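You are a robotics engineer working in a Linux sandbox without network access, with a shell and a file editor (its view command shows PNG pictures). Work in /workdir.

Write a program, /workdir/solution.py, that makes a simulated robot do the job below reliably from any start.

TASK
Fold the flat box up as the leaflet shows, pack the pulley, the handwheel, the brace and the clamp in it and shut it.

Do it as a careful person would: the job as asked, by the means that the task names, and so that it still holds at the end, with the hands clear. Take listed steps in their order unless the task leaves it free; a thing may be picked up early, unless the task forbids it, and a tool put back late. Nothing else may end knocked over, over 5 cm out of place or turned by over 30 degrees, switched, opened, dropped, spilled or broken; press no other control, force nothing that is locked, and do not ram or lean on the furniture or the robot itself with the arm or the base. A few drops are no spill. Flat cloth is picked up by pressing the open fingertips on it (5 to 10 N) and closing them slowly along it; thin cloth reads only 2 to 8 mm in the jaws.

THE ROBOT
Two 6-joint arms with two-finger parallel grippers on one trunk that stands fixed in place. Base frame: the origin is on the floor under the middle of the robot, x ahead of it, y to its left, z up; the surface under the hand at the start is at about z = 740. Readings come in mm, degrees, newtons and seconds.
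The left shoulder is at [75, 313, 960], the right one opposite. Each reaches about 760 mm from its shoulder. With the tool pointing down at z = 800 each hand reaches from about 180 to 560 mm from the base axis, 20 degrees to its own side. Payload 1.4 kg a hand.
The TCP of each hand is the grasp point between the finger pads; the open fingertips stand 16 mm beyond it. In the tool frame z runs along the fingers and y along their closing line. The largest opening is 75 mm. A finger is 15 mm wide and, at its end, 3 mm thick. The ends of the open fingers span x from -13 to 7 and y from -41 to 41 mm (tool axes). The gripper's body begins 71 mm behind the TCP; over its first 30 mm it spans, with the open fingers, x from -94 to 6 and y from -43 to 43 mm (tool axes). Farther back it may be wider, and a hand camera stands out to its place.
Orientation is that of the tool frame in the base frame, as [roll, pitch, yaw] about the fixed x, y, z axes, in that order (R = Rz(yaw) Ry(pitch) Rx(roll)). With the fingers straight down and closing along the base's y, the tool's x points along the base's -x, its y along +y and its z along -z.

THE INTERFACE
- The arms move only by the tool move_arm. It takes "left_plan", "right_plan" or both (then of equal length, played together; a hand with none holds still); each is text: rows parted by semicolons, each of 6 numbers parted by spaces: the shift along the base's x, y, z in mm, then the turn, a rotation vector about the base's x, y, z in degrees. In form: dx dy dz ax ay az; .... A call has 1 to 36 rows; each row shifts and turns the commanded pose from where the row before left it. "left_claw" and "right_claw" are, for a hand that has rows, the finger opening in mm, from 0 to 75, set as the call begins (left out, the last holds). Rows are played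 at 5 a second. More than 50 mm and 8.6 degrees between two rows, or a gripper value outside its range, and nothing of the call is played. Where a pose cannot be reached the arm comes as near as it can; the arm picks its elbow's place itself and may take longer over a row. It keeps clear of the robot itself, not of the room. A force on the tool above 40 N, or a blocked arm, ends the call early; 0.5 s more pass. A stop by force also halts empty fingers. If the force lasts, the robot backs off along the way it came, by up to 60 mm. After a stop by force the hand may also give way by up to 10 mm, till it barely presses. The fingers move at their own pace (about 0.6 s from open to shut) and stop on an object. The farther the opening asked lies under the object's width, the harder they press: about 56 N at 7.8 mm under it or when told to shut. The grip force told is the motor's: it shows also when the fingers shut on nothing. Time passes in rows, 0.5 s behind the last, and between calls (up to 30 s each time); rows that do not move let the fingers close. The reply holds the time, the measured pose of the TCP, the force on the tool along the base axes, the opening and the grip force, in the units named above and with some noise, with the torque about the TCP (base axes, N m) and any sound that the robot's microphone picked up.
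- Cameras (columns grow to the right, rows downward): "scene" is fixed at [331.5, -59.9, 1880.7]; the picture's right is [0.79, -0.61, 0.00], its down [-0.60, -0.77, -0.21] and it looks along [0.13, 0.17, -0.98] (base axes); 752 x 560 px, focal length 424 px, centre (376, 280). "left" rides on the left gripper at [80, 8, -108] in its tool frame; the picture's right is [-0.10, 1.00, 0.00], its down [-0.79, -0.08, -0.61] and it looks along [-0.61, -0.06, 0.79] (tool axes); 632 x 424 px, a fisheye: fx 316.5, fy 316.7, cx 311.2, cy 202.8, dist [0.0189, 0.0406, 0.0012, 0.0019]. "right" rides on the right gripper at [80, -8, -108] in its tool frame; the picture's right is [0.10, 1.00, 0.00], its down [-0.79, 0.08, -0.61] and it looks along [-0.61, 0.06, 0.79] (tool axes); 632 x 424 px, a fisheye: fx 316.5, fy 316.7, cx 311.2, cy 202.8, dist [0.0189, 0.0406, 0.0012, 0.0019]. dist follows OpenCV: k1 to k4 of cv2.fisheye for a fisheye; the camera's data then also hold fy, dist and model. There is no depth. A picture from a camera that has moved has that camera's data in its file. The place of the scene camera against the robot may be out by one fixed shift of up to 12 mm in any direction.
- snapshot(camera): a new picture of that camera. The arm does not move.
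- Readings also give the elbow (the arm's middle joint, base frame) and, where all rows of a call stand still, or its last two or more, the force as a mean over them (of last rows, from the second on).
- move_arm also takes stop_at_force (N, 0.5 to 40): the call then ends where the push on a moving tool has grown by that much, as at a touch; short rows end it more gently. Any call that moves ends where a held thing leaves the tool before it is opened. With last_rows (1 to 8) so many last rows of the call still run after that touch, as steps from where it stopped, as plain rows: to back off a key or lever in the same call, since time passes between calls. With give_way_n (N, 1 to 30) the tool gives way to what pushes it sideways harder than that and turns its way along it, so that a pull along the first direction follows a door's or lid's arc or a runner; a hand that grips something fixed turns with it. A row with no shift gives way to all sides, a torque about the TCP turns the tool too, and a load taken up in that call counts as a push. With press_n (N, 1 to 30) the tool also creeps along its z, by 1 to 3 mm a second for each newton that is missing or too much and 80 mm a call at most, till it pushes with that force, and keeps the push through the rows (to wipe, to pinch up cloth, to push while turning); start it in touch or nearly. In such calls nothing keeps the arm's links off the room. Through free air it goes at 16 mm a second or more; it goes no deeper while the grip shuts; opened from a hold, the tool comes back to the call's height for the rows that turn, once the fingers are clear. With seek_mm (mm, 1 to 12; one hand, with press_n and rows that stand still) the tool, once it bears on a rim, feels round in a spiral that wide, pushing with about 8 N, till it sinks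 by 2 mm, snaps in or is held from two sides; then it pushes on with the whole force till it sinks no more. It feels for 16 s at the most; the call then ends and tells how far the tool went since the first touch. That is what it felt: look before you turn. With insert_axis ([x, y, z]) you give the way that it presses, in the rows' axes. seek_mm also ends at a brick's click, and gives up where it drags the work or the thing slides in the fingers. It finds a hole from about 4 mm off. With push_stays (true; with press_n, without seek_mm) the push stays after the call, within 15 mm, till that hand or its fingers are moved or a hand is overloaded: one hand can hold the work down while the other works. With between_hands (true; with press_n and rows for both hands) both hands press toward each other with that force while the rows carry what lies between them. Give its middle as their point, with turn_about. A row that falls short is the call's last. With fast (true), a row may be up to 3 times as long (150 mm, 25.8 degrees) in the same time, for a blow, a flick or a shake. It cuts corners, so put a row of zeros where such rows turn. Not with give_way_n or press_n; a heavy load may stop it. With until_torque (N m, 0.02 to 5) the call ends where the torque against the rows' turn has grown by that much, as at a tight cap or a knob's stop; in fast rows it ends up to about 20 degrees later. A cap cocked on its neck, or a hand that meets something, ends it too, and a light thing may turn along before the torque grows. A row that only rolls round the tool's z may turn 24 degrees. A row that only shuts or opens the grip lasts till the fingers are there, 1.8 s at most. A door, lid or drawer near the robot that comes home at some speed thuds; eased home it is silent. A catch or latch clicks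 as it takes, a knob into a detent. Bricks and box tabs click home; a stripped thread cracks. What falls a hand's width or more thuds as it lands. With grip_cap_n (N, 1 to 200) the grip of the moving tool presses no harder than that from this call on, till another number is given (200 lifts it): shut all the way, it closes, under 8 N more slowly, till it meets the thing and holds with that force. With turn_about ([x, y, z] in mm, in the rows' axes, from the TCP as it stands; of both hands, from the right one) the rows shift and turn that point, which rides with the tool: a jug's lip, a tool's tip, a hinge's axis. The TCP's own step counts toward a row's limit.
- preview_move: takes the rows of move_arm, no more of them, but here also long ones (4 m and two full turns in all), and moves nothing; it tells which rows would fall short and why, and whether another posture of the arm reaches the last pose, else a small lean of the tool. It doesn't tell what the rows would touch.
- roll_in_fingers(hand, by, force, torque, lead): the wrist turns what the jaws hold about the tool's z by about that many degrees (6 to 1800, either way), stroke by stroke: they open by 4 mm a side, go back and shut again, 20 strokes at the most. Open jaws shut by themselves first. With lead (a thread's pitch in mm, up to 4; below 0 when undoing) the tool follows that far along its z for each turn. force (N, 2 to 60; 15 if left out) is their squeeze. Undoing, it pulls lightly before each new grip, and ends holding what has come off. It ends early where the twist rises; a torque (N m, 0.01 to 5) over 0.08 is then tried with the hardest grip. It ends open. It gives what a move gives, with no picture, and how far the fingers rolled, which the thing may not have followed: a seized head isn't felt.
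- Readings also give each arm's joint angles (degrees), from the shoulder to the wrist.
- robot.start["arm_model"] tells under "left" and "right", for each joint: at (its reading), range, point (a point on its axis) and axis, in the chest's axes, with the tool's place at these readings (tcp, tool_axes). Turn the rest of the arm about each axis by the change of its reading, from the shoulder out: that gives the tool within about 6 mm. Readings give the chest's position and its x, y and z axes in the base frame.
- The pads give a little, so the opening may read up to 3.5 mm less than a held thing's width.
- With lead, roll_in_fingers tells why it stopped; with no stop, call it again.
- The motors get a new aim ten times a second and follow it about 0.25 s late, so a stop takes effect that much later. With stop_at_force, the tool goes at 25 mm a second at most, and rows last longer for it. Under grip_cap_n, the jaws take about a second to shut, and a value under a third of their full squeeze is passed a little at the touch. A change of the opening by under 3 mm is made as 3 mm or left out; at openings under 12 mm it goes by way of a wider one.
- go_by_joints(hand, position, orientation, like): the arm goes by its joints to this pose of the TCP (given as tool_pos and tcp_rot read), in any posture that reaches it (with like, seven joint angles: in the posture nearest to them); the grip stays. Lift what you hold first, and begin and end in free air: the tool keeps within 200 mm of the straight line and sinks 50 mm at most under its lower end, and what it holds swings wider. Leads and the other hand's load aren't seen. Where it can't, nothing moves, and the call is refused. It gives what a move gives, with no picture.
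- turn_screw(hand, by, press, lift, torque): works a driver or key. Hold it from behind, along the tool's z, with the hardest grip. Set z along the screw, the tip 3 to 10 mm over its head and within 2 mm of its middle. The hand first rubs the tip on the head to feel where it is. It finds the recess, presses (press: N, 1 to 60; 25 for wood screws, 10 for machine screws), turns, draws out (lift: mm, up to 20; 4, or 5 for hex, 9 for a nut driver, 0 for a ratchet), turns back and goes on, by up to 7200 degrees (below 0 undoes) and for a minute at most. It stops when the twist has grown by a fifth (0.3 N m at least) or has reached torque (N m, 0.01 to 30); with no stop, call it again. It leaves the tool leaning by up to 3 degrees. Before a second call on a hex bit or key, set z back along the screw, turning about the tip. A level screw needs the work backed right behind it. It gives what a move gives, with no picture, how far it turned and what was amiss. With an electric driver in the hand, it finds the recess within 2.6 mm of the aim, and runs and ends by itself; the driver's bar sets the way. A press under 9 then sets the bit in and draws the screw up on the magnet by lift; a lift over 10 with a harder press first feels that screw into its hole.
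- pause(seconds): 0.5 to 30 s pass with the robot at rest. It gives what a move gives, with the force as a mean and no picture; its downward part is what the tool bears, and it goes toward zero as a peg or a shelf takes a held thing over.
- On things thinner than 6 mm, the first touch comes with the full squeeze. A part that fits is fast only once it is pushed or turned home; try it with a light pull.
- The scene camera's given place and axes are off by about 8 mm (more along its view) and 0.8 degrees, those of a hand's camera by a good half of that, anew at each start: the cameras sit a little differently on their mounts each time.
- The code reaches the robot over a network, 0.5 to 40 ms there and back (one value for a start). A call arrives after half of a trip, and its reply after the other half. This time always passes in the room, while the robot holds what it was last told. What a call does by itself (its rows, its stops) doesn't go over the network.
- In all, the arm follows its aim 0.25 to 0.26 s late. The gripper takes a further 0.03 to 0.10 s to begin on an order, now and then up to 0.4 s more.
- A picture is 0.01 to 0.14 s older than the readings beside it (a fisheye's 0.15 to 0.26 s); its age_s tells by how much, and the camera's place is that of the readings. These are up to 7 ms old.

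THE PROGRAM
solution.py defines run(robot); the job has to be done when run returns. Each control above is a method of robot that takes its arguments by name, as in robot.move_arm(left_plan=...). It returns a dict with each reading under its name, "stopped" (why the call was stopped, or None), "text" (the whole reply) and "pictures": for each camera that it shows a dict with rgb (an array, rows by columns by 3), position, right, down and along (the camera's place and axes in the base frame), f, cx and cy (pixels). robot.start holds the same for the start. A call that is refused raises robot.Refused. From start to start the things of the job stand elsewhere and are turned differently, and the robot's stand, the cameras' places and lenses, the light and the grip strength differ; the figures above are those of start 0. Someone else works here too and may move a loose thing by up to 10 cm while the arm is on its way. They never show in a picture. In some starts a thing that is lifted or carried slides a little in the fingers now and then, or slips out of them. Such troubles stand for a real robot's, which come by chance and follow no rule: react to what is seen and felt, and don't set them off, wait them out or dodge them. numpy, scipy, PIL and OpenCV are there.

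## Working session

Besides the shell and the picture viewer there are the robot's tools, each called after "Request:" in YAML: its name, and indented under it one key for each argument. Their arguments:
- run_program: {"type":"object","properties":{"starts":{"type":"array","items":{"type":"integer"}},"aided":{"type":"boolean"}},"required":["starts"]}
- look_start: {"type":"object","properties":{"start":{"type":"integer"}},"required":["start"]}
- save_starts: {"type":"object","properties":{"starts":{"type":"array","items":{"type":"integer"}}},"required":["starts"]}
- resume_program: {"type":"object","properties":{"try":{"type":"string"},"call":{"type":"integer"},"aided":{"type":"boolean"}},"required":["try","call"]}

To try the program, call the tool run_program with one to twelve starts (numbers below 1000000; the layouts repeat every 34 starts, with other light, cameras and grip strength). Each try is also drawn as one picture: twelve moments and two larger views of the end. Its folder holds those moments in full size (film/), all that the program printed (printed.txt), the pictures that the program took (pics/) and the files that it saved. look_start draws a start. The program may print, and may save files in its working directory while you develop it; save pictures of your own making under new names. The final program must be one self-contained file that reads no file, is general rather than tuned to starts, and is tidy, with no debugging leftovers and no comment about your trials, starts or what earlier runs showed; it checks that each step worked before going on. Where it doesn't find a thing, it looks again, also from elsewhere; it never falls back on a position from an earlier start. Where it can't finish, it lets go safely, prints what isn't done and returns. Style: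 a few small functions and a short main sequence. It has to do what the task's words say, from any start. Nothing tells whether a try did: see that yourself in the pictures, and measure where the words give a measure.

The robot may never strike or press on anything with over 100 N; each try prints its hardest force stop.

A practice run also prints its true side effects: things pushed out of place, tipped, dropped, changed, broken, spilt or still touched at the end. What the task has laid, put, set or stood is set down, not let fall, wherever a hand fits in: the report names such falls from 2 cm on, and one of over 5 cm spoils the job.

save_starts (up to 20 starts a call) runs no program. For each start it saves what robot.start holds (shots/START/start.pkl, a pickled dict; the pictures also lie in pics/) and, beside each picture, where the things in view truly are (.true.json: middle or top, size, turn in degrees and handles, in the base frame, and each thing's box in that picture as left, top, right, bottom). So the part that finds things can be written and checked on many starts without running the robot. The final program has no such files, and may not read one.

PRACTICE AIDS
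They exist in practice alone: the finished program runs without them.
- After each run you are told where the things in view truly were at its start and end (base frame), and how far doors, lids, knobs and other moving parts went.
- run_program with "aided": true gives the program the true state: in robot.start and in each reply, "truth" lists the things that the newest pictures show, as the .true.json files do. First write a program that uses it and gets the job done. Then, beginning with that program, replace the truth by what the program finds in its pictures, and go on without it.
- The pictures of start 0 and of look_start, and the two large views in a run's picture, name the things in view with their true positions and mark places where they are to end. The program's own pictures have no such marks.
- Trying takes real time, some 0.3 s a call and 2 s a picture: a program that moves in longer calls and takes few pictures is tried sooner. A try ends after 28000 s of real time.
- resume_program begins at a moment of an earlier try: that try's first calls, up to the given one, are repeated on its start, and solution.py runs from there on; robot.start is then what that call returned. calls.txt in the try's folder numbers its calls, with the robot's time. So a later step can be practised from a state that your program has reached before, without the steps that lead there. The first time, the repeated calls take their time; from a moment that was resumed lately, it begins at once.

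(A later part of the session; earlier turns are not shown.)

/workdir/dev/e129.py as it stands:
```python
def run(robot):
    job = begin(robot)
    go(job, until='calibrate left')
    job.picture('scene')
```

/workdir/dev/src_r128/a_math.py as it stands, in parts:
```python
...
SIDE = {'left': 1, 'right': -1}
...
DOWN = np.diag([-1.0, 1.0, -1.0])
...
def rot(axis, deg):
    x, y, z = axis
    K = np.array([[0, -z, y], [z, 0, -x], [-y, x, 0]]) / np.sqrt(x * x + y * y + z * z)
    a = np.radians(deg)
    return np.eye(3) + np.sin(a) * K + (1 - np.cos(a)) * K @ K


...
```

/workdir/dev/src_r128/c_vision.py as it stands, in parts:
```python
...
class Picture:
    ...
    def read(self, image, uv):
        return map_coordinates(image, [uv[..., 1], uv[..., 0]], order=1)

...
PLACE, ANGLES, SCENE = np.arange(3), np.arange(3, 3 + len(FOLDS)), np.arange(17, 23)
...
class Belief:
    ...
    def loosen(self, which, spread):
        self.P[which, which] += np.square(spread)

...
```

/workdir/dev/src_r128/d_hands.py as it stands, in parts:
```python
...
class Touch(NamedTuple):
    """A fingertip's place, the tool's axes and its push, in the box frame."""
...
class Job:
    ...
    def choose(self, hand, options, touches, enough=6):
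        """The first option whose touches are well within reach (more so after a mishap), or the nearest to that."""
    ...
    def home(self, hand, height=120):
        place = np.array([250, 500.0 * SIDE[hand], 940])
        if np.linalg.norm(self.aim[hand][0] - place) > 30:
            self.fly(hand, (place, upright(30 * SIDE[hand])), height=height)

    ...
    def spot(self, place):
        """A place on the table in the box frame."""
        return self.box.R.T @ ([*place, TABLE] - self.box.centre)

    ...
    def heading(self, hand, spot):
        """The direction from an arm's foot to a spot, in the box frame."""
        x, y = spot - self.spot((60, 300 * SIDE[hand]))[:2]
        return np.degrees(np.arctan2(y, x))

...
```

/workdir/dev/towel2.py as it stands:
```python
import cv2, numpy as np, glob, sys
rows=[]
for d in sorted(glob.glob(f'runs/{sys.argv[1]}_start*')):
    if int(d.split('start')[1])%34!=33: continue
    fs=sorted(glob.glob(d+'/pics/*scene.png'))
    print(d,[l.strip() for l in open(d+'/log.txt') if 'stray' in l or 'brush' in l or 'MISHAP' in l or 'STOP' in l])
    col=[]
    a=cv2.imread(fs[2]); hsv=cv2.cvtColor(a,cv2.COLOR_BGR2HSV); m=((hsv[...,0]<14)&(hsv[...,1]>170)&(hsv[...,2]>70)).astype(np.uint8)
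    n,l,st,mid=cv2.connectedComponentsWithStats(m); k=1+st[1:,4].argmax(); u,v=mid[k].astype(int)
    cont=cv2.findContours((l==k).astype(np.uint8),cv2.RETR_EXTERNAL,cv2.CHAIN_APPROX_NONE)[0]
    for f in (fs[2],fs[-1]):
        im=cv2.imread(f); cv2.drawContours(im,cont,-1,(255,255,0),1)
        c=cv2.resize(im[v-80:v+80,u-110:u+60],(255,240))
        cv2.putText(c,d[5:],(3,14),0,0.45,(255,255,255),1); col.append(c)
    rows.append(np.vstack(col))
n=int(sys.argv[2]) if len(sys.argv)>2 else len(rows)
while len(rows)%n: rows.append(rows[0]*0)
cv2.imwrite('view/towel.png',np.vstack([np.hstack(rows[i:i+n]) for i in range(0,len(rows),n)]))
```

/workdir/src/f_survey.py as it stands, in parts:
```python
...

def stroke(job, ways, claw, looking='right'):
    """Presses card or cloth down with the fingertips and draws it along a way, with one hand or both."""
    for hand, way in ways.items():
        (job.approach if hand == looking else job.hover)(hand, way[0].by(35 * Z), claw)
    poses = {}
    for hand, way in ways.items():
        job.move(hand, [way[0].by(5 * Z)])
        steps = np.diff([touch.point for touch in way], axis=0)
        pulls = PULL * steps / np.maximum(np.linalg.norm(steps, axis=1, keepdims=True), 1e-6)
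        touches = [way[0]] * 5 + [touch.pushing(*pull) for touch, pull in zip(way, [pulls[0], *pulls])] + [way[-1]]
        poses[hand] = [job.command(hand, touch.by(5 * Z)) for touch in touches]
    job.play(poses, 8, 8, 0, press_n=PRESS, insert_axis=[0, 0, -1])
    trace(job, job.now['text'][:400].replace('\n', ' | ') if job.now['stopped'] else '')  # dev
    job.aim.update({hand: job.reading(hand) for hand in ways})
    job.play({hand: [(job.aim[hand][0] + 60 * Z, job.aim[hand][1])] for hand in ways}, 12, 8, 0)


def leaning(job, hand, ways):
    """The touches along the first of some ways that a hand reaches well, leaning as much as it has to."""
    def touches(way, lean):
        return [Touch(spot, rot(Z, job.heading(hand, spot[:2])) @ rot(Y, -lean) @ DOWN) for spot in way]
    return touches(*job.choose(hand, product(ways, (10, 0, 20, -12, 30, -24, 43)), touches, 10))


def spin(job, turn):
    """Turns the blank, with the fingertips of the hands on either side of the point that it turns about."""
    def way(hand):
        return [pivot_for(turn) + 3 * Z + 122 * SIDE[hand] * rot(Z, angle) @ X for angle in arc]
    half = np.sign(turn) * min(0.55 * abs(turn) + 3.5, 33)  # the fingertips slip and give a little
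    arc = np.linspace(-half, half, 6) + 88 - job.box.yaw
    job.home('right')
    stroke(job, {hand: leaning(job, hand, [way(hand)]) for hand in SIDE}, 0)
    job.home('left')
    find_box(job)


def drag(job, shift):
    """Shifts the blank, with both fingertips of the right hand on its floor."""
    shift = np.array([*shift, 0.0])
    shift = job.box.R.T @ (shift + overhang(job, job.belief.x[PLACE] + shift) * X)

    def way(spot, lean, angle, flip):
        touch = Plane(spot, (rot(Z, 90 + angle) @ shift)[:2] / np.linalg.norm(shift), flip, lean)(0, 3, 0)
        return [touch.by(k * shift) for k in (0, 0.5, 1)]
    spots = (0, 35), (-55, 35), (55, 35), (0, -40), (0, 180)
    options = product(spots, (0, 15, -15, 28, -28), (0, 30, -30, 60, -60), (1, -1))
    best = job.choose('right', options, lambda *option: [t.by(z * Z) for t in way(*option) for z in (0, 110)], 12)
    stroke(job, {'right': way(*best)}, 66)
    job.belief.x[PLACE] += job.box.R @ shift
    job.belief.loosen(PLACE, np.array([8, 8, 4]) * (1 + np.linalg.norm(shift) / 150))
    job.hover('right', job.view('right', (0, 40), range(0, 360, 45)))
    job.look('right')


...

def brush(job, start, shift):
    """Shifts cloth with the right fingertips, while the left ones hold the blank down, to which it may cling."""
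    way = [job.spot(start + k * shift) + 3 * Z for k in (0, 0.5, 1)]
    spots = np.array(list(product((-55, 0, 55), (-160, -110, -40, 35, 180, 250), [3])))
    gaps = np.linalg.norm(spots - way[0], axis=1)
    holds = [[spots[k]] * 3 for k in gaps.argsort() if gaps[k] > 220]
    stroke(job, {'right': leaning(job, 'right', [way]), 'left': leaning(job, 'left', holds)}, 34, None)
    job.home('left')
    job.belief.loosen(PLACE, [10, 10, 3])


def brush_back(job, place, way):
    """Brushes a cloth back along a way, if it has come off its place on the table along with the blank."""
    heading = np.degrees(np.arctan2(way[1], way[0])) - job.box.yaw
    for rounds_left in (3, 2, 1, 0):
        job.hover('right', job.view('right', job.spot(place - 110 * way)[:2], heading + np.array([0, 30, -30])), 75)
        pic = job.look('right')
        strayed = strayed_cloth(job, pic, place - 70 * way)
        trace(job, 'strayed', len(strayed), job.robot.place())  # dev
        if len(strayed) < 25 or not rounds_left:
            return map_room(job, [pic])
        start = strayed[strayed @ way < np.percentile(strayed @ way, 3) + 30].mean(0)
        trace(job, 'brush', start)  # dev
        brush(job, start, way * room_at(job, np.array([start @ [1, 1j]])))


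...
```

```bash
cd /workdir; sed -n 22,48p runs/130_start1393/moves.txt | cut -c1-260; ls runs/130_start1393/film; cat src/a_math.py | sed -n 55,135p
```

```text
25 brush_back r [-70 -16 131] F [-3  0  0] w 75.1 g 0   
27 look right 1.00/0.5 [ 330.  -294.1 -170.7] err [-14.2   2.7  -0.6] 
27 strayed 315 [ 344.2 -296.8 -170.1]
27 brush [ 490.2 -235.3]
27 choose leaning r [[[-168, -32, 3], [-210, -33, 3], [-253, -33, 3]], 10] 16
27 choose leaning l [[[55, -40, 3], [55, -40, 3], [55, -40, 3]], 30] 24
28 stroke r [-169  -31   39] F [ 1 -1 -2] w 34.0 g 0   
29 stroke l [ 16 -61 113] F [ 3 -8  0] w 33.7 g 0  ['left hand out of reach, approached as far as the arm can: row 30 (row 30: the arm would meet the other arm; sh'] 
30 stroke l [ 17 -61 113] F [ 2 -2  0] w 33.7 g 0  ['left hand out of reach, approached as far as the arm can: row 2 (row 2: the arm would meet the other arm; shor'] 
30 MISHAP pull clear the left hand does not get through  [ 344.2 -296.8 -170.1]
31 withdraw r [-161  -31  107] F [-2  0  2] w 54.0 g 0   
32 withdraw l [ 24 -75 156] F [-1  3  2] w 53.6 g 0  ['left hand out of reach, approached as far as the arm can: row 8 (row 8: the arm would meet the other arm; shor'] 
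33 withdraw l [ 24 -75 156] F [0 3 1] w 53.6 g 0  ['left hand out of reach, approached as far as the arm can: row 1 (row 1: the arm would meet the other arm; shor'] 
34 withdraw l [ 24 -75 156] F [0 3 2] w 53.6 g 0  ['left hand out of reach, approached as far as the arm can: row 1 (row 1: the arm would meet the other arm; shor'] 
35 withdraw r [118 175 186] F [ 1  1 -1] w 54.0 g 0   
36 withdraw l [ -51 -799  185] F [ 1  0 -1] w 53.6 g 0   
37 search scene 0.77
37 look scene 0.75/3 [ 330.5 -295.  -170.9] err [-13.5   2.   -0.9] 
37 == pull clear t=80 [ 344. -297. -170.] {}
37 slide [ 330.5 -295.  -170.9] [ 341.6 -364.1] [ 345 -200  180] [ 344. -297. -170.]
37 choose leaning l [[[-6, -167, 3], [-13, -166, 3], [-20, -165, 3], [-27, -164, 3], [-34, -162, 3], [-41, -160, 3]], 10] 19
37 choose leaning r [[[6, 77, 3], [13, 76, 3], [20, 75, 3], [27, 74, 3], [34, 72, 3], [41, 70, 3]], 10] 19
38 stroke l [  -5 -166   42] F [ 0  0 -1] w 0.0 g 43   
39 stroke r [ 1 75 39] F [ 0 -1 -2] w 0.0 g 38   
41 look right 0.98/0.5 [ 330.6 -295.1 -170.9] err [-13.6   1.7  -0.7] 
42 stroke l [  -6 -166    7] F [ 1 -1 -3] w 0.0 g 43   
43 stroke r [ 6 76  8] F [ 0  0 -2] w 0.0 g 39   
00_0s.png
01_15s.png
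02_28s.png
03_34s.png
04_46s.png
05_67s.png
06_80s.png
07_94s.png
08_108s.png
09_131s.png
10_150s.png
11_169s.png
def upright(yaw):
    """The tool pointing down, its fingers closing along the direction yaw + 90."""
    return rot(Z, yaw) @ DOWN


WRIST_TO_TCP = np.array([44, 0, 166.3])
LOW = np.array([-148, -88, 16, -88, 2, -118])
HIGH = np.array([173, 118, 175, 88, 178, 118])
JOINT_STIFFNESS = np.array([333, 333, 333, 15, 15, 15.0])  # N m per radian


def fk(hand, q, err=np.zeros(8)):
    """TCP pose at joint angles q; err: shift and tilt of the arm's foot, errors of its lengths."""
    m = SIDE[hand]
    R = turned([err[3], err[4], 0]) @ rot(Z, -m * q[0])
    p = np.array([60, 300.0 * m, 919]) + err[:3] + R @ [20, 0, 41]
    R = R @ rot(Y, q[1])
    p = p + R @ [0, 0, 264 + err[5]]
    R = R @ rot(Y, q[2] - 90)
    p = p + R @ [245 + err[6], 0, 60]
    R = R @ rot(Y, q[3] - 90)
    p = p + R @ [0, 0, -74 - err[7]]
    R = R @ rot(X, m * (q[4] - 90)) @ rot(Z, m * q[5]) @ DOWN
    return p + R @ WRIST_TO_TCP, R


def ik(hand, p, R):
    """Joint angles for a TCP pose, and the margin to the nearest limit (below 0: out of reach)."""
    m = SIDE[hand]
    w = p - R @ WRIST_TO_TCP - [60, 300 * m, 960]
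    a = np.arctan2(w[1], w[0])
    L = rot(Z, -np.degrees(a)) @ R
    lean, tilt = np.arcsin(np.clip(L[1, 2], -1, 1)), np.arctan2(L[0, 2], -L[2, 2])
    r, z = np.hypot(w[0], w[1]) - 20 - 74 * np.sin(tilt), w[2] + 74 * np.cos(tilt)
    upper, fore, span = 264.0, np.hypot(245, 60), np.hypot(r, z)
    c = (span ** 2 - upper ** 2 - fore ** 2) / (2 * upper * fore)
    elbow = np.arccos(np.clip(c, -1, 1))
    q2 = np.arctan2(r, z) - np.arctan2(fore * np.sin(elbow), upper + fore * np.cos(elbow))
    q3 = elbow + np.arctan2(60, 245)
    B = (rot(Y, -np.degrees(tilt)) @ rot(X, np.degrees(lean)) @ DOWN).T @ L
    q = np.degrees([-m * a, q2, q3, np.pi - tilt - q2 - q3, np.pi / 2 + m * lean,
                    -m * np.arctan2(B[1, 0], B[0, 0])])
    return q, min(np.min(q - LOW), np.min(HIGH - q), upper + fore - span)


BULK = np.array([(0, 0, 16), (-47, 0, -25), (110, 0, -105), *product((-94, 6), (-43, 43), (-66, -100))])  # of a gripper
TRUNK_FRONT, TRUNK_TOP = 166.0, 862.0


def body_gap(hand, p, R):
    """How far the gripper is from the robot's trunk, shoulder and mast."""
    x, y, z = (p + BULK @ R.T).T
    shoulder = np.maximum(np.hypot(x - 60, y - 300 * SIDE[hand]) - 72, z - 1120)
    return min(*np.maximum(x - TRUNK_FRONT, z - TRUNK_TOP), *shoulder, *np.hypot(x, y) - 90)


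def leeway(hand, p, R):
    return min(ik(hand, p, R)[1], body_gap(hand, p, R))


def kept_clear(hand, p, R):
    """A pose, moved ahead as far as it takes to pass the robot's body."""
    ahead = next((x for x in range(0, 80, 5) if body_gap(hand, p + x * X, R) > 15), 0)
    return p + ahead * X, R


def drawn_in(hand, p, R):
    """Joint angles for a pose that is moved toward the arm's foot as far as it takes to keep the elbow bent."""
    inward = np.r_[[60, 300 * SIDE[hand]] - p[:2], 0]
    nearer = (ik(hand, p + k * inward, R)[0] for k in np.arange(0, 0.25, 0.01))
    return np.clip(next((q for q in nearer if q[2] > 30), ik(hand, p, R)[0]), LOW + 3, HIGH - 3)


def jacobian(hand, q, point):
    """How a point of the tool moves with each joint, in m per radian."""
    def place(angles):
        p, R = fk(hand, angles)
        return p + R @ point
    here = place(q)
    return np.array([place(q + 0.01 * e) - here for e in np.eye(6)]).T / np.radians(10)
```

```bash
cd /workdir; python3 - <<'E'
p='src/f_survey.py'
s=open(p).read()
a=s.index('def brush('); b=s.index('def brush_back')
s=s[:a]+'''def brush(job, start, shift):
    """Shifts cloth with the right fingertips, while the left ones hold the blank down, to which it may cling."""
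    way = [job.spot(start + k * shift) + 3 * Z for k in (0, 0.5, 1)]
    spots = [spot for spot in np.array(list(product((-55, 55), (-115, 35, 240), [3])))
             if np.linalg.norm(spot - way[0]) > 220]
    hold = min(spots, key=lambda spot: np.linalg.norm(spot - job.spot((60, 300))))
    job.home('right')
    stroke(job, {'left': leaning(job, 'left', [hold] * 3), 'right': leaning(job, 'right', way)}, (70, 34), None)
    job.home('left')
    job.belief.loosen(PLACE, [10, 10, 3])


'''+s[b:]
a=s.index('def leaning('); b=s.index('def spin(')
s=s[:a]+'''def leaning(job, hand, way):
    """The touches along a way of the box frame, leaning as much as a hand has to for reaching them."""
    def touches(lean):
        return [Touch(spot, rot(Z, job.heading(hand, spot[:2])) @ rot(Y, -lean) @ DOWN) for spot in way]
    return touches(*job.choose(hand, product((10, 0, 20, -12, 30, -24, 43)), touches, 10))


'''+s[b:]
s=s.replace("leaning(job, hand, [way(hand)]) for hand in SIDE}, 0)","leaning(job, hand, way(hand)) for hand in SIDE}, (0, 0))")
s=s.replace("stroke(job, {'right': way(*best)}, 66)","stroke(job, {'right': way(*best)}, [66])")
s=s.replace("def stroke(job, ways, claw, looking","def stroke(job, ways, claws, looking")
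s=s.replace("""    for hand, way in ways.items():
        (job.approach if hand == looking""","""    for (hand, way), claw in zip(ways.items(), claws):
        (job.approach if hand == looking""")
open(p,'w').write(s)
E
grep -n "stroke(" src/*.py; sh dev/mk.sh dev/e129.py
```

```text
src/f_survey.py:145:def stroke(job, ways, claws, looking='right'):
src/f_survey.py:176:    stroke(job, {hand: leaning(job, hand, way(hand)) for hand in SIDE}, (0, 0))
src/f_survey.py:192:    stroke(job, {'right': way(*best)}, [66])
src/f_survey.py:214:    stroke(job, {'left': leaning(job, 'left', [hold] * 3), 'right': leaning(job, 'right', way)}, (70, 34), None)
```

Request:
run_program:
  starts: [2005,1393,475]
  aided: true

```text
start 2005: the program ran to its end; ended at 173 s after 75 calls; force stops 0; side effects: none; picture: runs/131_start2005/film.png
truly, at the start (base frame, mm): flat box middle [465.0, -278.0, 743.0], turned -173.0 degrees; pulley middle [322.0, 182.0, 753.0], turned -167.0 degrees; flat box inside top [465.0, -280.0, 744.0], turned -173.0 degrees; handwheel middle [246.0, 164.0, 753.0], turned -157.0 degrees; brace middle [340.0, 106.0, 753.0], turned -175.0 degrees; clamp middle [264.0, 88.0, 753.0], turned -142.0 degrees; order tray middle [293.0, 135.0, 745.0], turned -167.0 degrees; flat box right front ear middle [331.0, -185.0, 742.0], turned to -0.0 degrees (shut 90.0, open 0.0); flat box inner wall middle [444.0, -117.0, 742.0], turned to -0.0 degrees (shut 90.0, open 0.0); flat box wall top middle [447.0, -144.0, 742.0], turned to -0.0 degrees (shut 90.0, open 0.0); flat box front wall middle [451.0, -171.0, 743.0], turned to -0.0 degrees (shut 90.0, open 0.0); flat box right side middle [345.0, -294.0, 742.0], turned to 0.0 degrees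 (shut 90.0, open 0.0); flat box left front ear middle [570.0, -154.0, 744.0], turned to -0.0 degrees (shut 90.0, open 0.0); flat box right back ear middle [359.0, -400.0, 742.0], turned to -0.0 degrees (shut 90.0, open 0.0); flat box back wall middle [478.0, -386.0, 742.0], turned to -0.1 degrees (shut 90.0, open 0.0); flat box left side middle [584.0, -263.0, 744.0], turned to 0.6 degrees (shut 90.0, open 0.0)
truly, at the end (base frame, mm): flat box middle [358.0, -220.0, 741.0], turned 179.0 degrees; pulley middle [322.0, 182.0, 753.0], turned -167.0 degrees; flat box inside top [358.0, -222.0, 743.0], turned 179.0 degrees; handwheel middle [246.0, 164.0, 753.0], turned -157.0 degrees; brace middle [340.0, 106.0, 753.0], turned -175.0 degrees; clamp middle [264.0, 88.0, 753.0], turned -142.0 degrees; flat box right lid wing middle [245.0, -434.0, 742.0], turned to 0.2 degrees (shut 90.0, open 0.0); flat box lid flap middle [355.0, -530.0, 741.0], turned to 0.0 degrees (shut 90.0, open 0.0); flat box lid middle [356.0, -432.0, 742.0], turned to -0.0 degrees (shut 90.0, open 0.0); flat box right back ear middle [236.0, -327.0, 742.0], turned to 0.3 degrees (shut 90.0, open 0.0); flat box back wall middle [357.0, -329.0, 742.0], turned to 0.0 degrees (shut 90.0, open 0.0); flat box left lid wing middle [466.0, -436.0, 742.0], turned to 0.1 degrees (shut 90.0, open 0.0); fan carrier middle [536.0, 489.0, 764.0], turned 0.0 degrees; flat box right side middle [237.0, -219.0, 742.0], turned to 0.3 degrees (shut 90.0, open 0.0); flat box left back ear middle [477.0, -329.0, 742.0], turned to 0.0 degrees (shut 90.0, open 0.0); folded teal t-shirt middle [361.0, -791.0, 771.0], turned -89.0 degrees
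truly, parts that move: flat box right front ear turns from 90 (shut) to 0 (open) degrees: -0 at the start, -0 to 0.2 on the way, 0.2 at the end; flat box inner wall turns from 90 (shut) to 0 (open) degrees: -0 at the start, -0 to 0.1 on the way, 0.1 at the end; flat box wall top turns from 90 (shut) to 0 (open) degrees: -0 at the start, -0.1 to 0.3 on the way, -0.1 at the end; flat box front wall turns from 90 (shut) to 0 (open) degrees: -0 at the start, -0.1 to 0.1 on the way, 0.1 at the end; flat box right side turns from 90 (shut) to 0 (open) degrees: 0 at the start, 0 to 0.3 on the way, 0.3 at the end; flat box left front ear turns from 90 (shut) to 0 (open) degrees: -0 at the start, -0 to -0 on the way, -0 at the end; flat box right back ear turns from 90 (shut) to 0 (open) degrees: -0 at the start, -0 to 0.3 on the way, 0.3 at the end; flat box back wall turns from 90 (shut) to 0 (open) degrees: -0.1 at the start, -0.1 to 0.1 on the way, 0 at the end
pull clear: the left hand does not get through

start 1393: the program ran to its end; ended at 174 s after 78 calls; force stops 0; side effects: none; picture: runs/131_start1393/film.png
truly, at the start (base frame, mm): flat box middle [465.0, -278.0, 743.0], turned -173.0 degrees; pulley middle [322.0, 182.0, 753.0], turned -167.0 degrees; flat box inside top [465.0, -280.0, 744.0], turned -173.0 degrees; handwheel middle [246.0, 164.0, 753.0], turned -157.0 degrees; brace middle [340.0, 106.0, 753.0], turned -175.0 degrees; clamp middle [264.0, 88.0, 753.0], turned -142.0 degrees; flat box right front ear middle [331.0, -185.0, 742.0], turned to -0.0 degrees (shut 90.0, open 0.0); order tray middle [293.0, 135.0, 745.0], turned -167.0 degrees; flat box front wall middle [451.0, -171.0, 743.0], turned to -0.0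 degrees (shut 90.0, open 0.0); flat box wall top middle [447.0, -144.0, 742.0], turned to -0.0 degrees (shut 90.0, open 0.0); flat box inner wall middle [444.0, -117.0, 742.0], turned to -0.0 degrees (shut 90.0, open 0.0); flat box right side middle [345.0, -294.0, 742.0], turned to 0.0 degrees (shut 90.0, open 0.0); flat box left front ear middle [570.0, -154.0, 744.0], turned to -0.0 degrees (shut 90.0, open 0.0); flat box right back ear middle [359.0, -400.0, 742.0], turned to -0.0 degrees (shut 90.0, open 0.0); flat box left side middle [584.0, -263.0, 744.0], turned to 0.6 degrees (shut 90.0, open 0.0); flat box back wall middle [478.0, -386.0, 742.0], turned to -0.1 degrees (shut 90.0, open 0.0)
truly, at the end (base frame, mm): flat box middle [356.0, -214.0, 741.0], turned 177.0 degrees; pulley middle [322.0, 182.0, 753.0], turned -167.0 degrees; flat box inside top [356.0, -215.0, 743.0], turned 177.0 degrees; handwheel middle [246.0, 164.0, 753.0], turned -157.0 degrees; brace middle [340.0, 106.0, 753.0], turned -175.0 degrees; clamp middle [264.0, 88.0, 753.0], turned -142.0 degrees; flat box right lid wing middle [235.0, -422.0, 742.0], turned to 0.1 degrees (shut 90.0, open 0.0); flat box lid flap middle [341.0, -523.0, 741.0], turned to 0.0 degrees (shut 90.0, open 0.0); flat box lid middle [345.0, -425.0, 742.0], turned to -0.0 degrees (shut 90.0, open 0.0); flat box right back ear middle [230.0, -315.0, 742.0], turned to 0.2 degrees (shut 90.0, open 0.0); flat box back wall middle [350.0, -322.0, 742.0], turned to 0.0 degrees (shut 90.0, open 0.0); flat box left lid wing middle [456.0, -433.0, 742.0], turned to 0.1 degrees (shut 90.0, open 0.0); fan carrier middle [536.0, 489.0, 764.0], turned 0.0 degrees; flat box left back ear middle [471.0, -327.0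, 742.0], turned to 0.1 degrees (shut 90.0, open 0.0); flat box right side middle [235.0, -208.0, 742.0], turned to 0.2 degrees (shut 90.0, open 0.0); folded teal t-shirt middle [361.0, -791.0, 771.0], turned -89.0 degrees
truly, parts that move: flat box right front ear turns from 90 (shut) to 0 (open) degrees: -0 at the start, -0 to -0 on the way, 0 at the end; flat box front wall turns from 90 (shut) to 0 (open) degrees: -0 at the start, -0.1 to 0.1 on the way, 0.1 at the end; flat box wall top turns from 90 (shut) to 0 (open) degrees: -0 at the start, -0.1 to 0.3 on the way, -0.1 at the end; flat box inner wall turns from 90 (shut) to 0 (open) degrees: -0 at the start, -0 to 0.4 on the way, 0.1 at the end; flat box right side turns from 90 (shut) to 0 (open) degrees: 0 at the start, 0 to 0.2 on the way, 0.2 at the end; flat box left front ear turns from 90 (shut) to 0 (open) degrees: -0 at the start, -0 to -0 on the way, -0 at the end; flat box right back ear turns from 90 (shut) to 0 (open) degrees: -0 at the start, -0 to 0.2 on the way, 0.2 at the end; flat box left side turns from 90 (shut) to 0 (open) degrees: 0.6 at the start, 0.6 to 2.5 on the way, 1 at the end
pull clear: the left hand does not get through

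start 475: the program ran to its end; ended at 222 s after 97 calls; force stops 0; side effects: none; picture: runs/131_start475/film.png
truly, at the start (base frame, mm): flat box middle [465.0, -278.0, 743.0], turned -173.0 degrees; pulley middle [322.0, 182.0, 753.0], turned -167.0 degrees; flat box inside top [465.0, -280.0, 744.0], turned -173.0 degrees; handwheel middle [246.0, 164.0, 753.0], turned -157.0 degrees; brace middle [340.0, 106.0, 753.0], turned -175.0 degrees; clamp middle [264.0, 88.0, 753.0], turned -142.0 degrees; flat box right front ear middle [331.0, -185.0, 742.0], turned to -0.0 degrees (shut 90.0, open 0.0); order tray middle [293.0, 135.0, 745.0], turned -167.0 degrees; flat box front wall middle [451.0, -171.0, 743.0], turned to -0.0 degrees (shut 90.0, open 0.0); flat box wall top middle [447.0, -144.0, 742.0], turned to -0.0 degrees (shut 90.0, open 0.0); flat box right side middle [345.0, -294.0, 742.0], turned to 0.0 degrees (shut 90.0, open 0.0); flat box inner wall middle [444.0, -117.0, 742.0], turned to -0.0 degrees (shut 90.0, open 0.0); flat box right back ear middle [359.0, -400.0, 742.0], turned to -0.0 degrees (shut 90.0, open 0.0); flat box left front ear middle [570.0, -154.0, 744.0], turned to -0.0 degrees (shut 90.0, open 0.0); flat box back wall middle [478.0, -386.0, 742.0], turned to -0.1 degrees (shut 90.0, open 0.0); flat box left side middle [584.0, -263.0, 744.0], turned to 0.6 degrees (shut 90.0, open 0.0)
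truly, at the end (base frame, mm): flat box middle [358.0, -213.0, 741.0], turned -178.0 degrees; pulley middle [322.0, 182.0, 753.0], turned -167.0 degrees; flat box inside top [358.0, -215.0, 743.0], turned -178.0 degrees; handwheel middle [246.0, 164.0, 753.0], turned -157.0 degrees; brace middle [340.0, 106.0, 753.0], turned -175.0 degrees; clamp middle [264.0, 88.0, 753.0], turned -142.0 degrees; flat box right lid wing middle [257.0, -432.0, 742.0], turned to 0.2 degrees (shut 90.0, open 0.0); flat box lid flap middle [372.0, -523.0, 742.0], turned to 0.1 degrees (shut 90.0, open 0.0); flat box lid middle [367.0, -424.0, 742.0], turned to -0.0 degrees (shut 90.0, open 0.0); flat box right back ear middle [242.0, -326.0, 742.0], turned to 0.3 degrees (shut 90.0, open 0.0); flat box back wall middle [363.0, -321.0, 742.0], turned to 0.0 degrees (shut 90.0, open 0.0); flat box left lid wing middle [478.0, -423.0, 742.0], turned to 0.1 degrees (shut 90.0, open 0.0); fan carrier middle [536.0, 489.0, 764.0], turned 0.0 degrees; flat box right side middle [238.0, -218.0, 742.0], turned to 0.2 degrees (shut 90.0, open 0.0); flat box left back ear middle [483.0, -316.0, 742.0], turned to 0.2 degrees (shut 90.0, open 0.0); folded teal t-shirt middle [361.0, -791.0, 771.0], turned -89.0 degrees
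truly, parts that move: flat box right front ear turns from 90 (shut) to 0 (open) degrees: -0 at the start, -0.1 to 0.2 on the way, 0.2 at the end; flat box front wall turns from 90 (shut) to 0 (open) degrees: -0 at the start, -0.4 to 0.2 on the way, 0.1 at the end; flat box wall top turns from 90 (shut) to 0 (open) degrees: -0 at the start, -0.1 to -0 on the way, -0.1 at the end; flat box right side turns from 90 (shut) to 0 (open) degrees: 0 at the start, 0 to 0.2 on the way, 0.2 at the end; flat box inner wall turns from 90 (shut) to 0 (open) degrees: -0 at the start, -0 to 0.6 on the way, 0.1 at the end; flat box right back ear turns from 90 (shut) to 0 (open) degrees: -0 at the start, -0 to 0.3 on the way, 0.3 at the end; flat box left front ear turns from 90 (shut) to 0 (open) degrees: -0 at the start, -0.1 to 0.1 on the way, 0.1 at the end; flat box back wall turns from 90 (shut) to 0 (open) degrees: -0.1 at the start, -0.4 to 0.1 on the way, 0 at the end
pull clear: the left hand does not get through
```

```bash
cd /workdir; sed -n 24,46p runs/131_start1393/moves.txt | cut -c1-220; python3 dev/towel2.py 131
```

```text
27 strayed 136 [ 344.  -275.  -169.8]
27 brush [ 501.9 -271.5]
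28 brush r [124 197 188] F [-2  0  1] w 75.1 g 0   
28 choose leaning l [10] 28
28 choose leaning r [10] 21
29 stroke l [  56 -115   43] F [0 0 0] w 69.9 g 0   
30 stroke r [-172   26   41] F [-1  1 -1] w 34.0 g 0   
31 stroke l [  56 -116    9] F [ 0  1 -4] w 69.9 g 0   
32 stroke r [-170   28    9] F [ 0  0 -2] w 34.0 g 0   
33 stroke l [  54 -116    8] F [ 0 -3 -9] w 69.9 g 0   
33 stroke r [-260   45    2] F [ -4   1 -10] w 34.0 g 0   
33 
34 stroke l [  55 -122   20] F [0 2 2] w 69.9 g 0  ['left hand out of reach, approached as far as the arm can: row 3 (row 3: the arm would meet the other arm; shor'] 
34 stroke r [-243   43   22] F [ 9 -1  1] w 34.0 g 0  ['left hand out of reach, approached as far as the arm can: row 3 (row 3: the arm would meet the other arm; shor'] 
35 brush l [  55 -120   20] F [0 1 2] w 69.9 g 0  ['left hand out of reach, approached as far as the arm can: row 1 (row 1: the arm would meet the other arm; shor'] 
36 brush l [  55 -120   20] F [0 1 2] w 69.9 g 0  ['left hand out of reach, approached as far as the arm can: row 1 (row 1: the arm would meet the other arm; shor'] 
36 MISHAP pull clear the left hand does not get through  [ 345.  -275.4 -169.6]
37 withdraw r [-232   38   91] F [ 8 -1  0] w 54.0 g 0   
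38 withdraw l [  56 -125   44] F [0 0 3] w 75.1 g 0  ['left hand out of reach, approached as far as the arm can: row 6 (row 6: the arm would meet the other arm; shor'] 
39 withdraw l [  56 -125   44] F [0 0 2] w 75.1 g 0  ['left hand out of reach, approached as far as the arm can: row 1 (row 1: the arm would meet the other arm; shor'] 
40 withdraw l [  56 -126   44] F [0 2 2] w 75.1 g 0  ['left hand out of reach, approached as far as the arm can: row 1 (row 1: the arm would meet the other arm; shor'] 
41 withdraw r [128 194 187] F [ 1  0 -3] w 54.0 g 0   
42 withdraw l [ -52 -767  193] F [ 0  1 -1] w 75.1 g 0   
runs/131_start1393 ['27 strayed 136 [ 344.  -275.  -169.8]', '27 brush [ 501.9 -271.5]', "34 stroke STOP  ['left hand out of reach, approached as far as the arm can: row 3 (row 3: the arm would meet the other arm; shor']", "35 brush STOP  ['left hand out of reach, approached as far as the arm can: row 1 (row 1: the arm would meet the other arm; shor']", "36 brush STOP  ['left hand out of reach, approached as far as the arm can: row 1 (row 1: the arm would meet the other arm; shor']", '36 MISHAP pull clear the left hand does not get through  [ 345.  -275.4 -169.6]', "38 withdraw STOP  ['left hand out of reach, approached as far as the arm can: row 6 (row 6: the arm would meet the other arm; shor']", "39 withdraw STOP  ['left hand out of reach, approached as far as the arm can: row 1 (row 1: the arm would meet the other arm; shor']", "40 withdraw STOP  ['left hand out of reach, approached as far as the arm can: row 1 (row 1: the arm would meet the other arm; shor']"]
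runs/131_start2005 ['27 strayed 123 [ 347.8 -276.6 -170.1]', '27 brush [ 503.3 -275.7]', "34 stroke STOP  ['left hand out of reach, approached as far as the arm can: row 3 (row 3: the arm would meet the other arm; shor']", "35 brush STOP  ['left hand out of reach, approached as far as the arm can: row 1 (row 1: the arm would meet the other arm; shor']", "36 brush STOP  ['left hand out of reach, approached as far as the arm can: row 1 (row 1: the arm would meet the other arm; shor']", '36 MISHAP pull clear the left hand does not get through  [ 347.9 -276.7 -170.1]', "38 withdraw STOP  ['left hand out of reach, approached as far as the arm can: row 6 (row 6: the arm would meet the other arm; shor']", "39 withdraw STOP  ['left hand out of reach, approached as far as the arm can: row 1 (row 1: the arm would meet the other arm; shor']", "40 withdraw STOP  ['left hand out of reach, approached as far as the arm can: row 1 (row 1: the arm would meet the other arm; shor']"]
runs/131_start475 ['27 strayed 124 [ 354.6 -297.  -171.6]', '27 brush [ 513.4 -285.9]', "34 stroke STOP  ['left hand out of reach, approached as far as the arm can: row 6 (row 6: the arm would meet the other arm; shor']", "35 brush STOP  ['left hand out of reach, approached as far as the arm can: row 1 (row 1: the arm would meet the other arm; shor']", "36 brush STOP  ['left hand out of reach, approached as far as the arm can: row 1 (row 1: the arm would meet the other arm; shor']", '36 MISHAP pull clear the left hand does not get through  [ 413.  -293.  -164.9]', "38 withdraw STOP  ['left hand out of reach, approached as far as the arm can: row 6 (row 6: the arm would meet the other arm; shor']", "39 withdraw STOP  ['left hand out of reach, approached as far as the arm can: row 1 (row 1: the arm would meet the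 other arm; shor']", "40 withdraw STOP  ['left hand out of reach, approached as far as the arm can: row 1 (row 1: the arm would meet the other arm; shor']"]
```

View /workdir/view/towel.png

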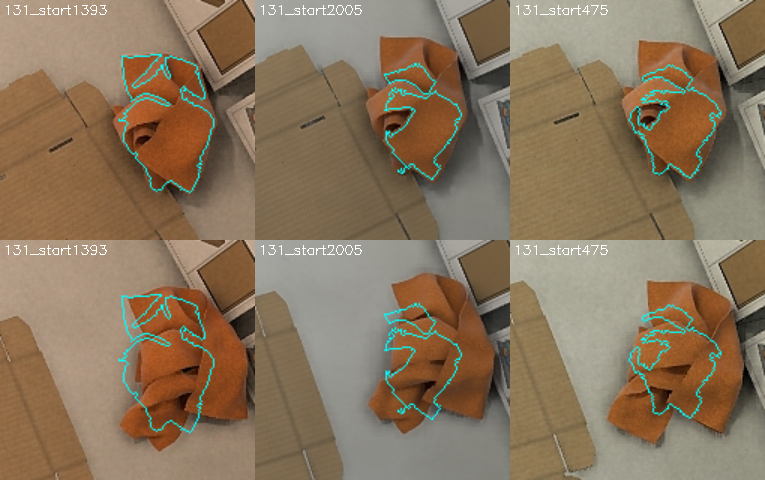

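```bash
cd /workdir; sed -n 26,36p runs/131_start475/moves.txt | cut -c1-120; python3 - <<'E'
p='src/f_survey.py'
s=open(p).read()
s=s.replace("def leaning(job, hand, way):","def leaning(job, hand, way, leans=(10, 0, 20, -12, 30, -24, 43)):")
s=s.replace("product((10, 0, 20, -12, 30, -24, 43)), touches, 10))","product(leans), touches, 10))")
s=s.replace("""    job.home('right')
    stroke(job, {'left': leaning(job, 'left', [hold] * 3), 'right': leaning(job, 'right', way)}, (70, 34), None)
    job.home('left')
""","""    ways = {'left': leaning(job, 'left', [hold] * 3, (33, 43, 20, 0)), 'right': leaning(job, 'right', way)}
    job.home('right')
    stroke(job, ways, (70, 34), None)
    job.home('right')
    job.home('left')
""")
open(p,'w').write(s)
E
sh dev/mk.sh dev/e129.py
```

```text
28 brush r [125 176 190] F [ 2 -2 -1] w 74.9 g 0   
28 choose leaning l [20] 48
28 choose leaning r [10] 23
29 stroke l [  54 -115   38] F [ 1 -4  0] w 70.0 g 0   
30 stroke r [-174   17   39] F [-1  0 -1] w 34.0 g 0   
31 stroke l [  55 -116    9] F [ 1  0 -1] w 70.0 g 0   
32 stroke r [-168   17    5] F [ 1  0 -2] w 34.0 g 0   
33 stroke l [  49 -103    6] F [ 0 -1 -9] w 70.0 g 0   
33 stroke r [-238   16    3] F [ 6  0 -9] w 34.0 g 0   
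33 
34 stroke l [  53 -116   49] F [-1  1  2] w 70.0 g 0  ['left hand out of reach, approached as far as the arm can: row 6 
```

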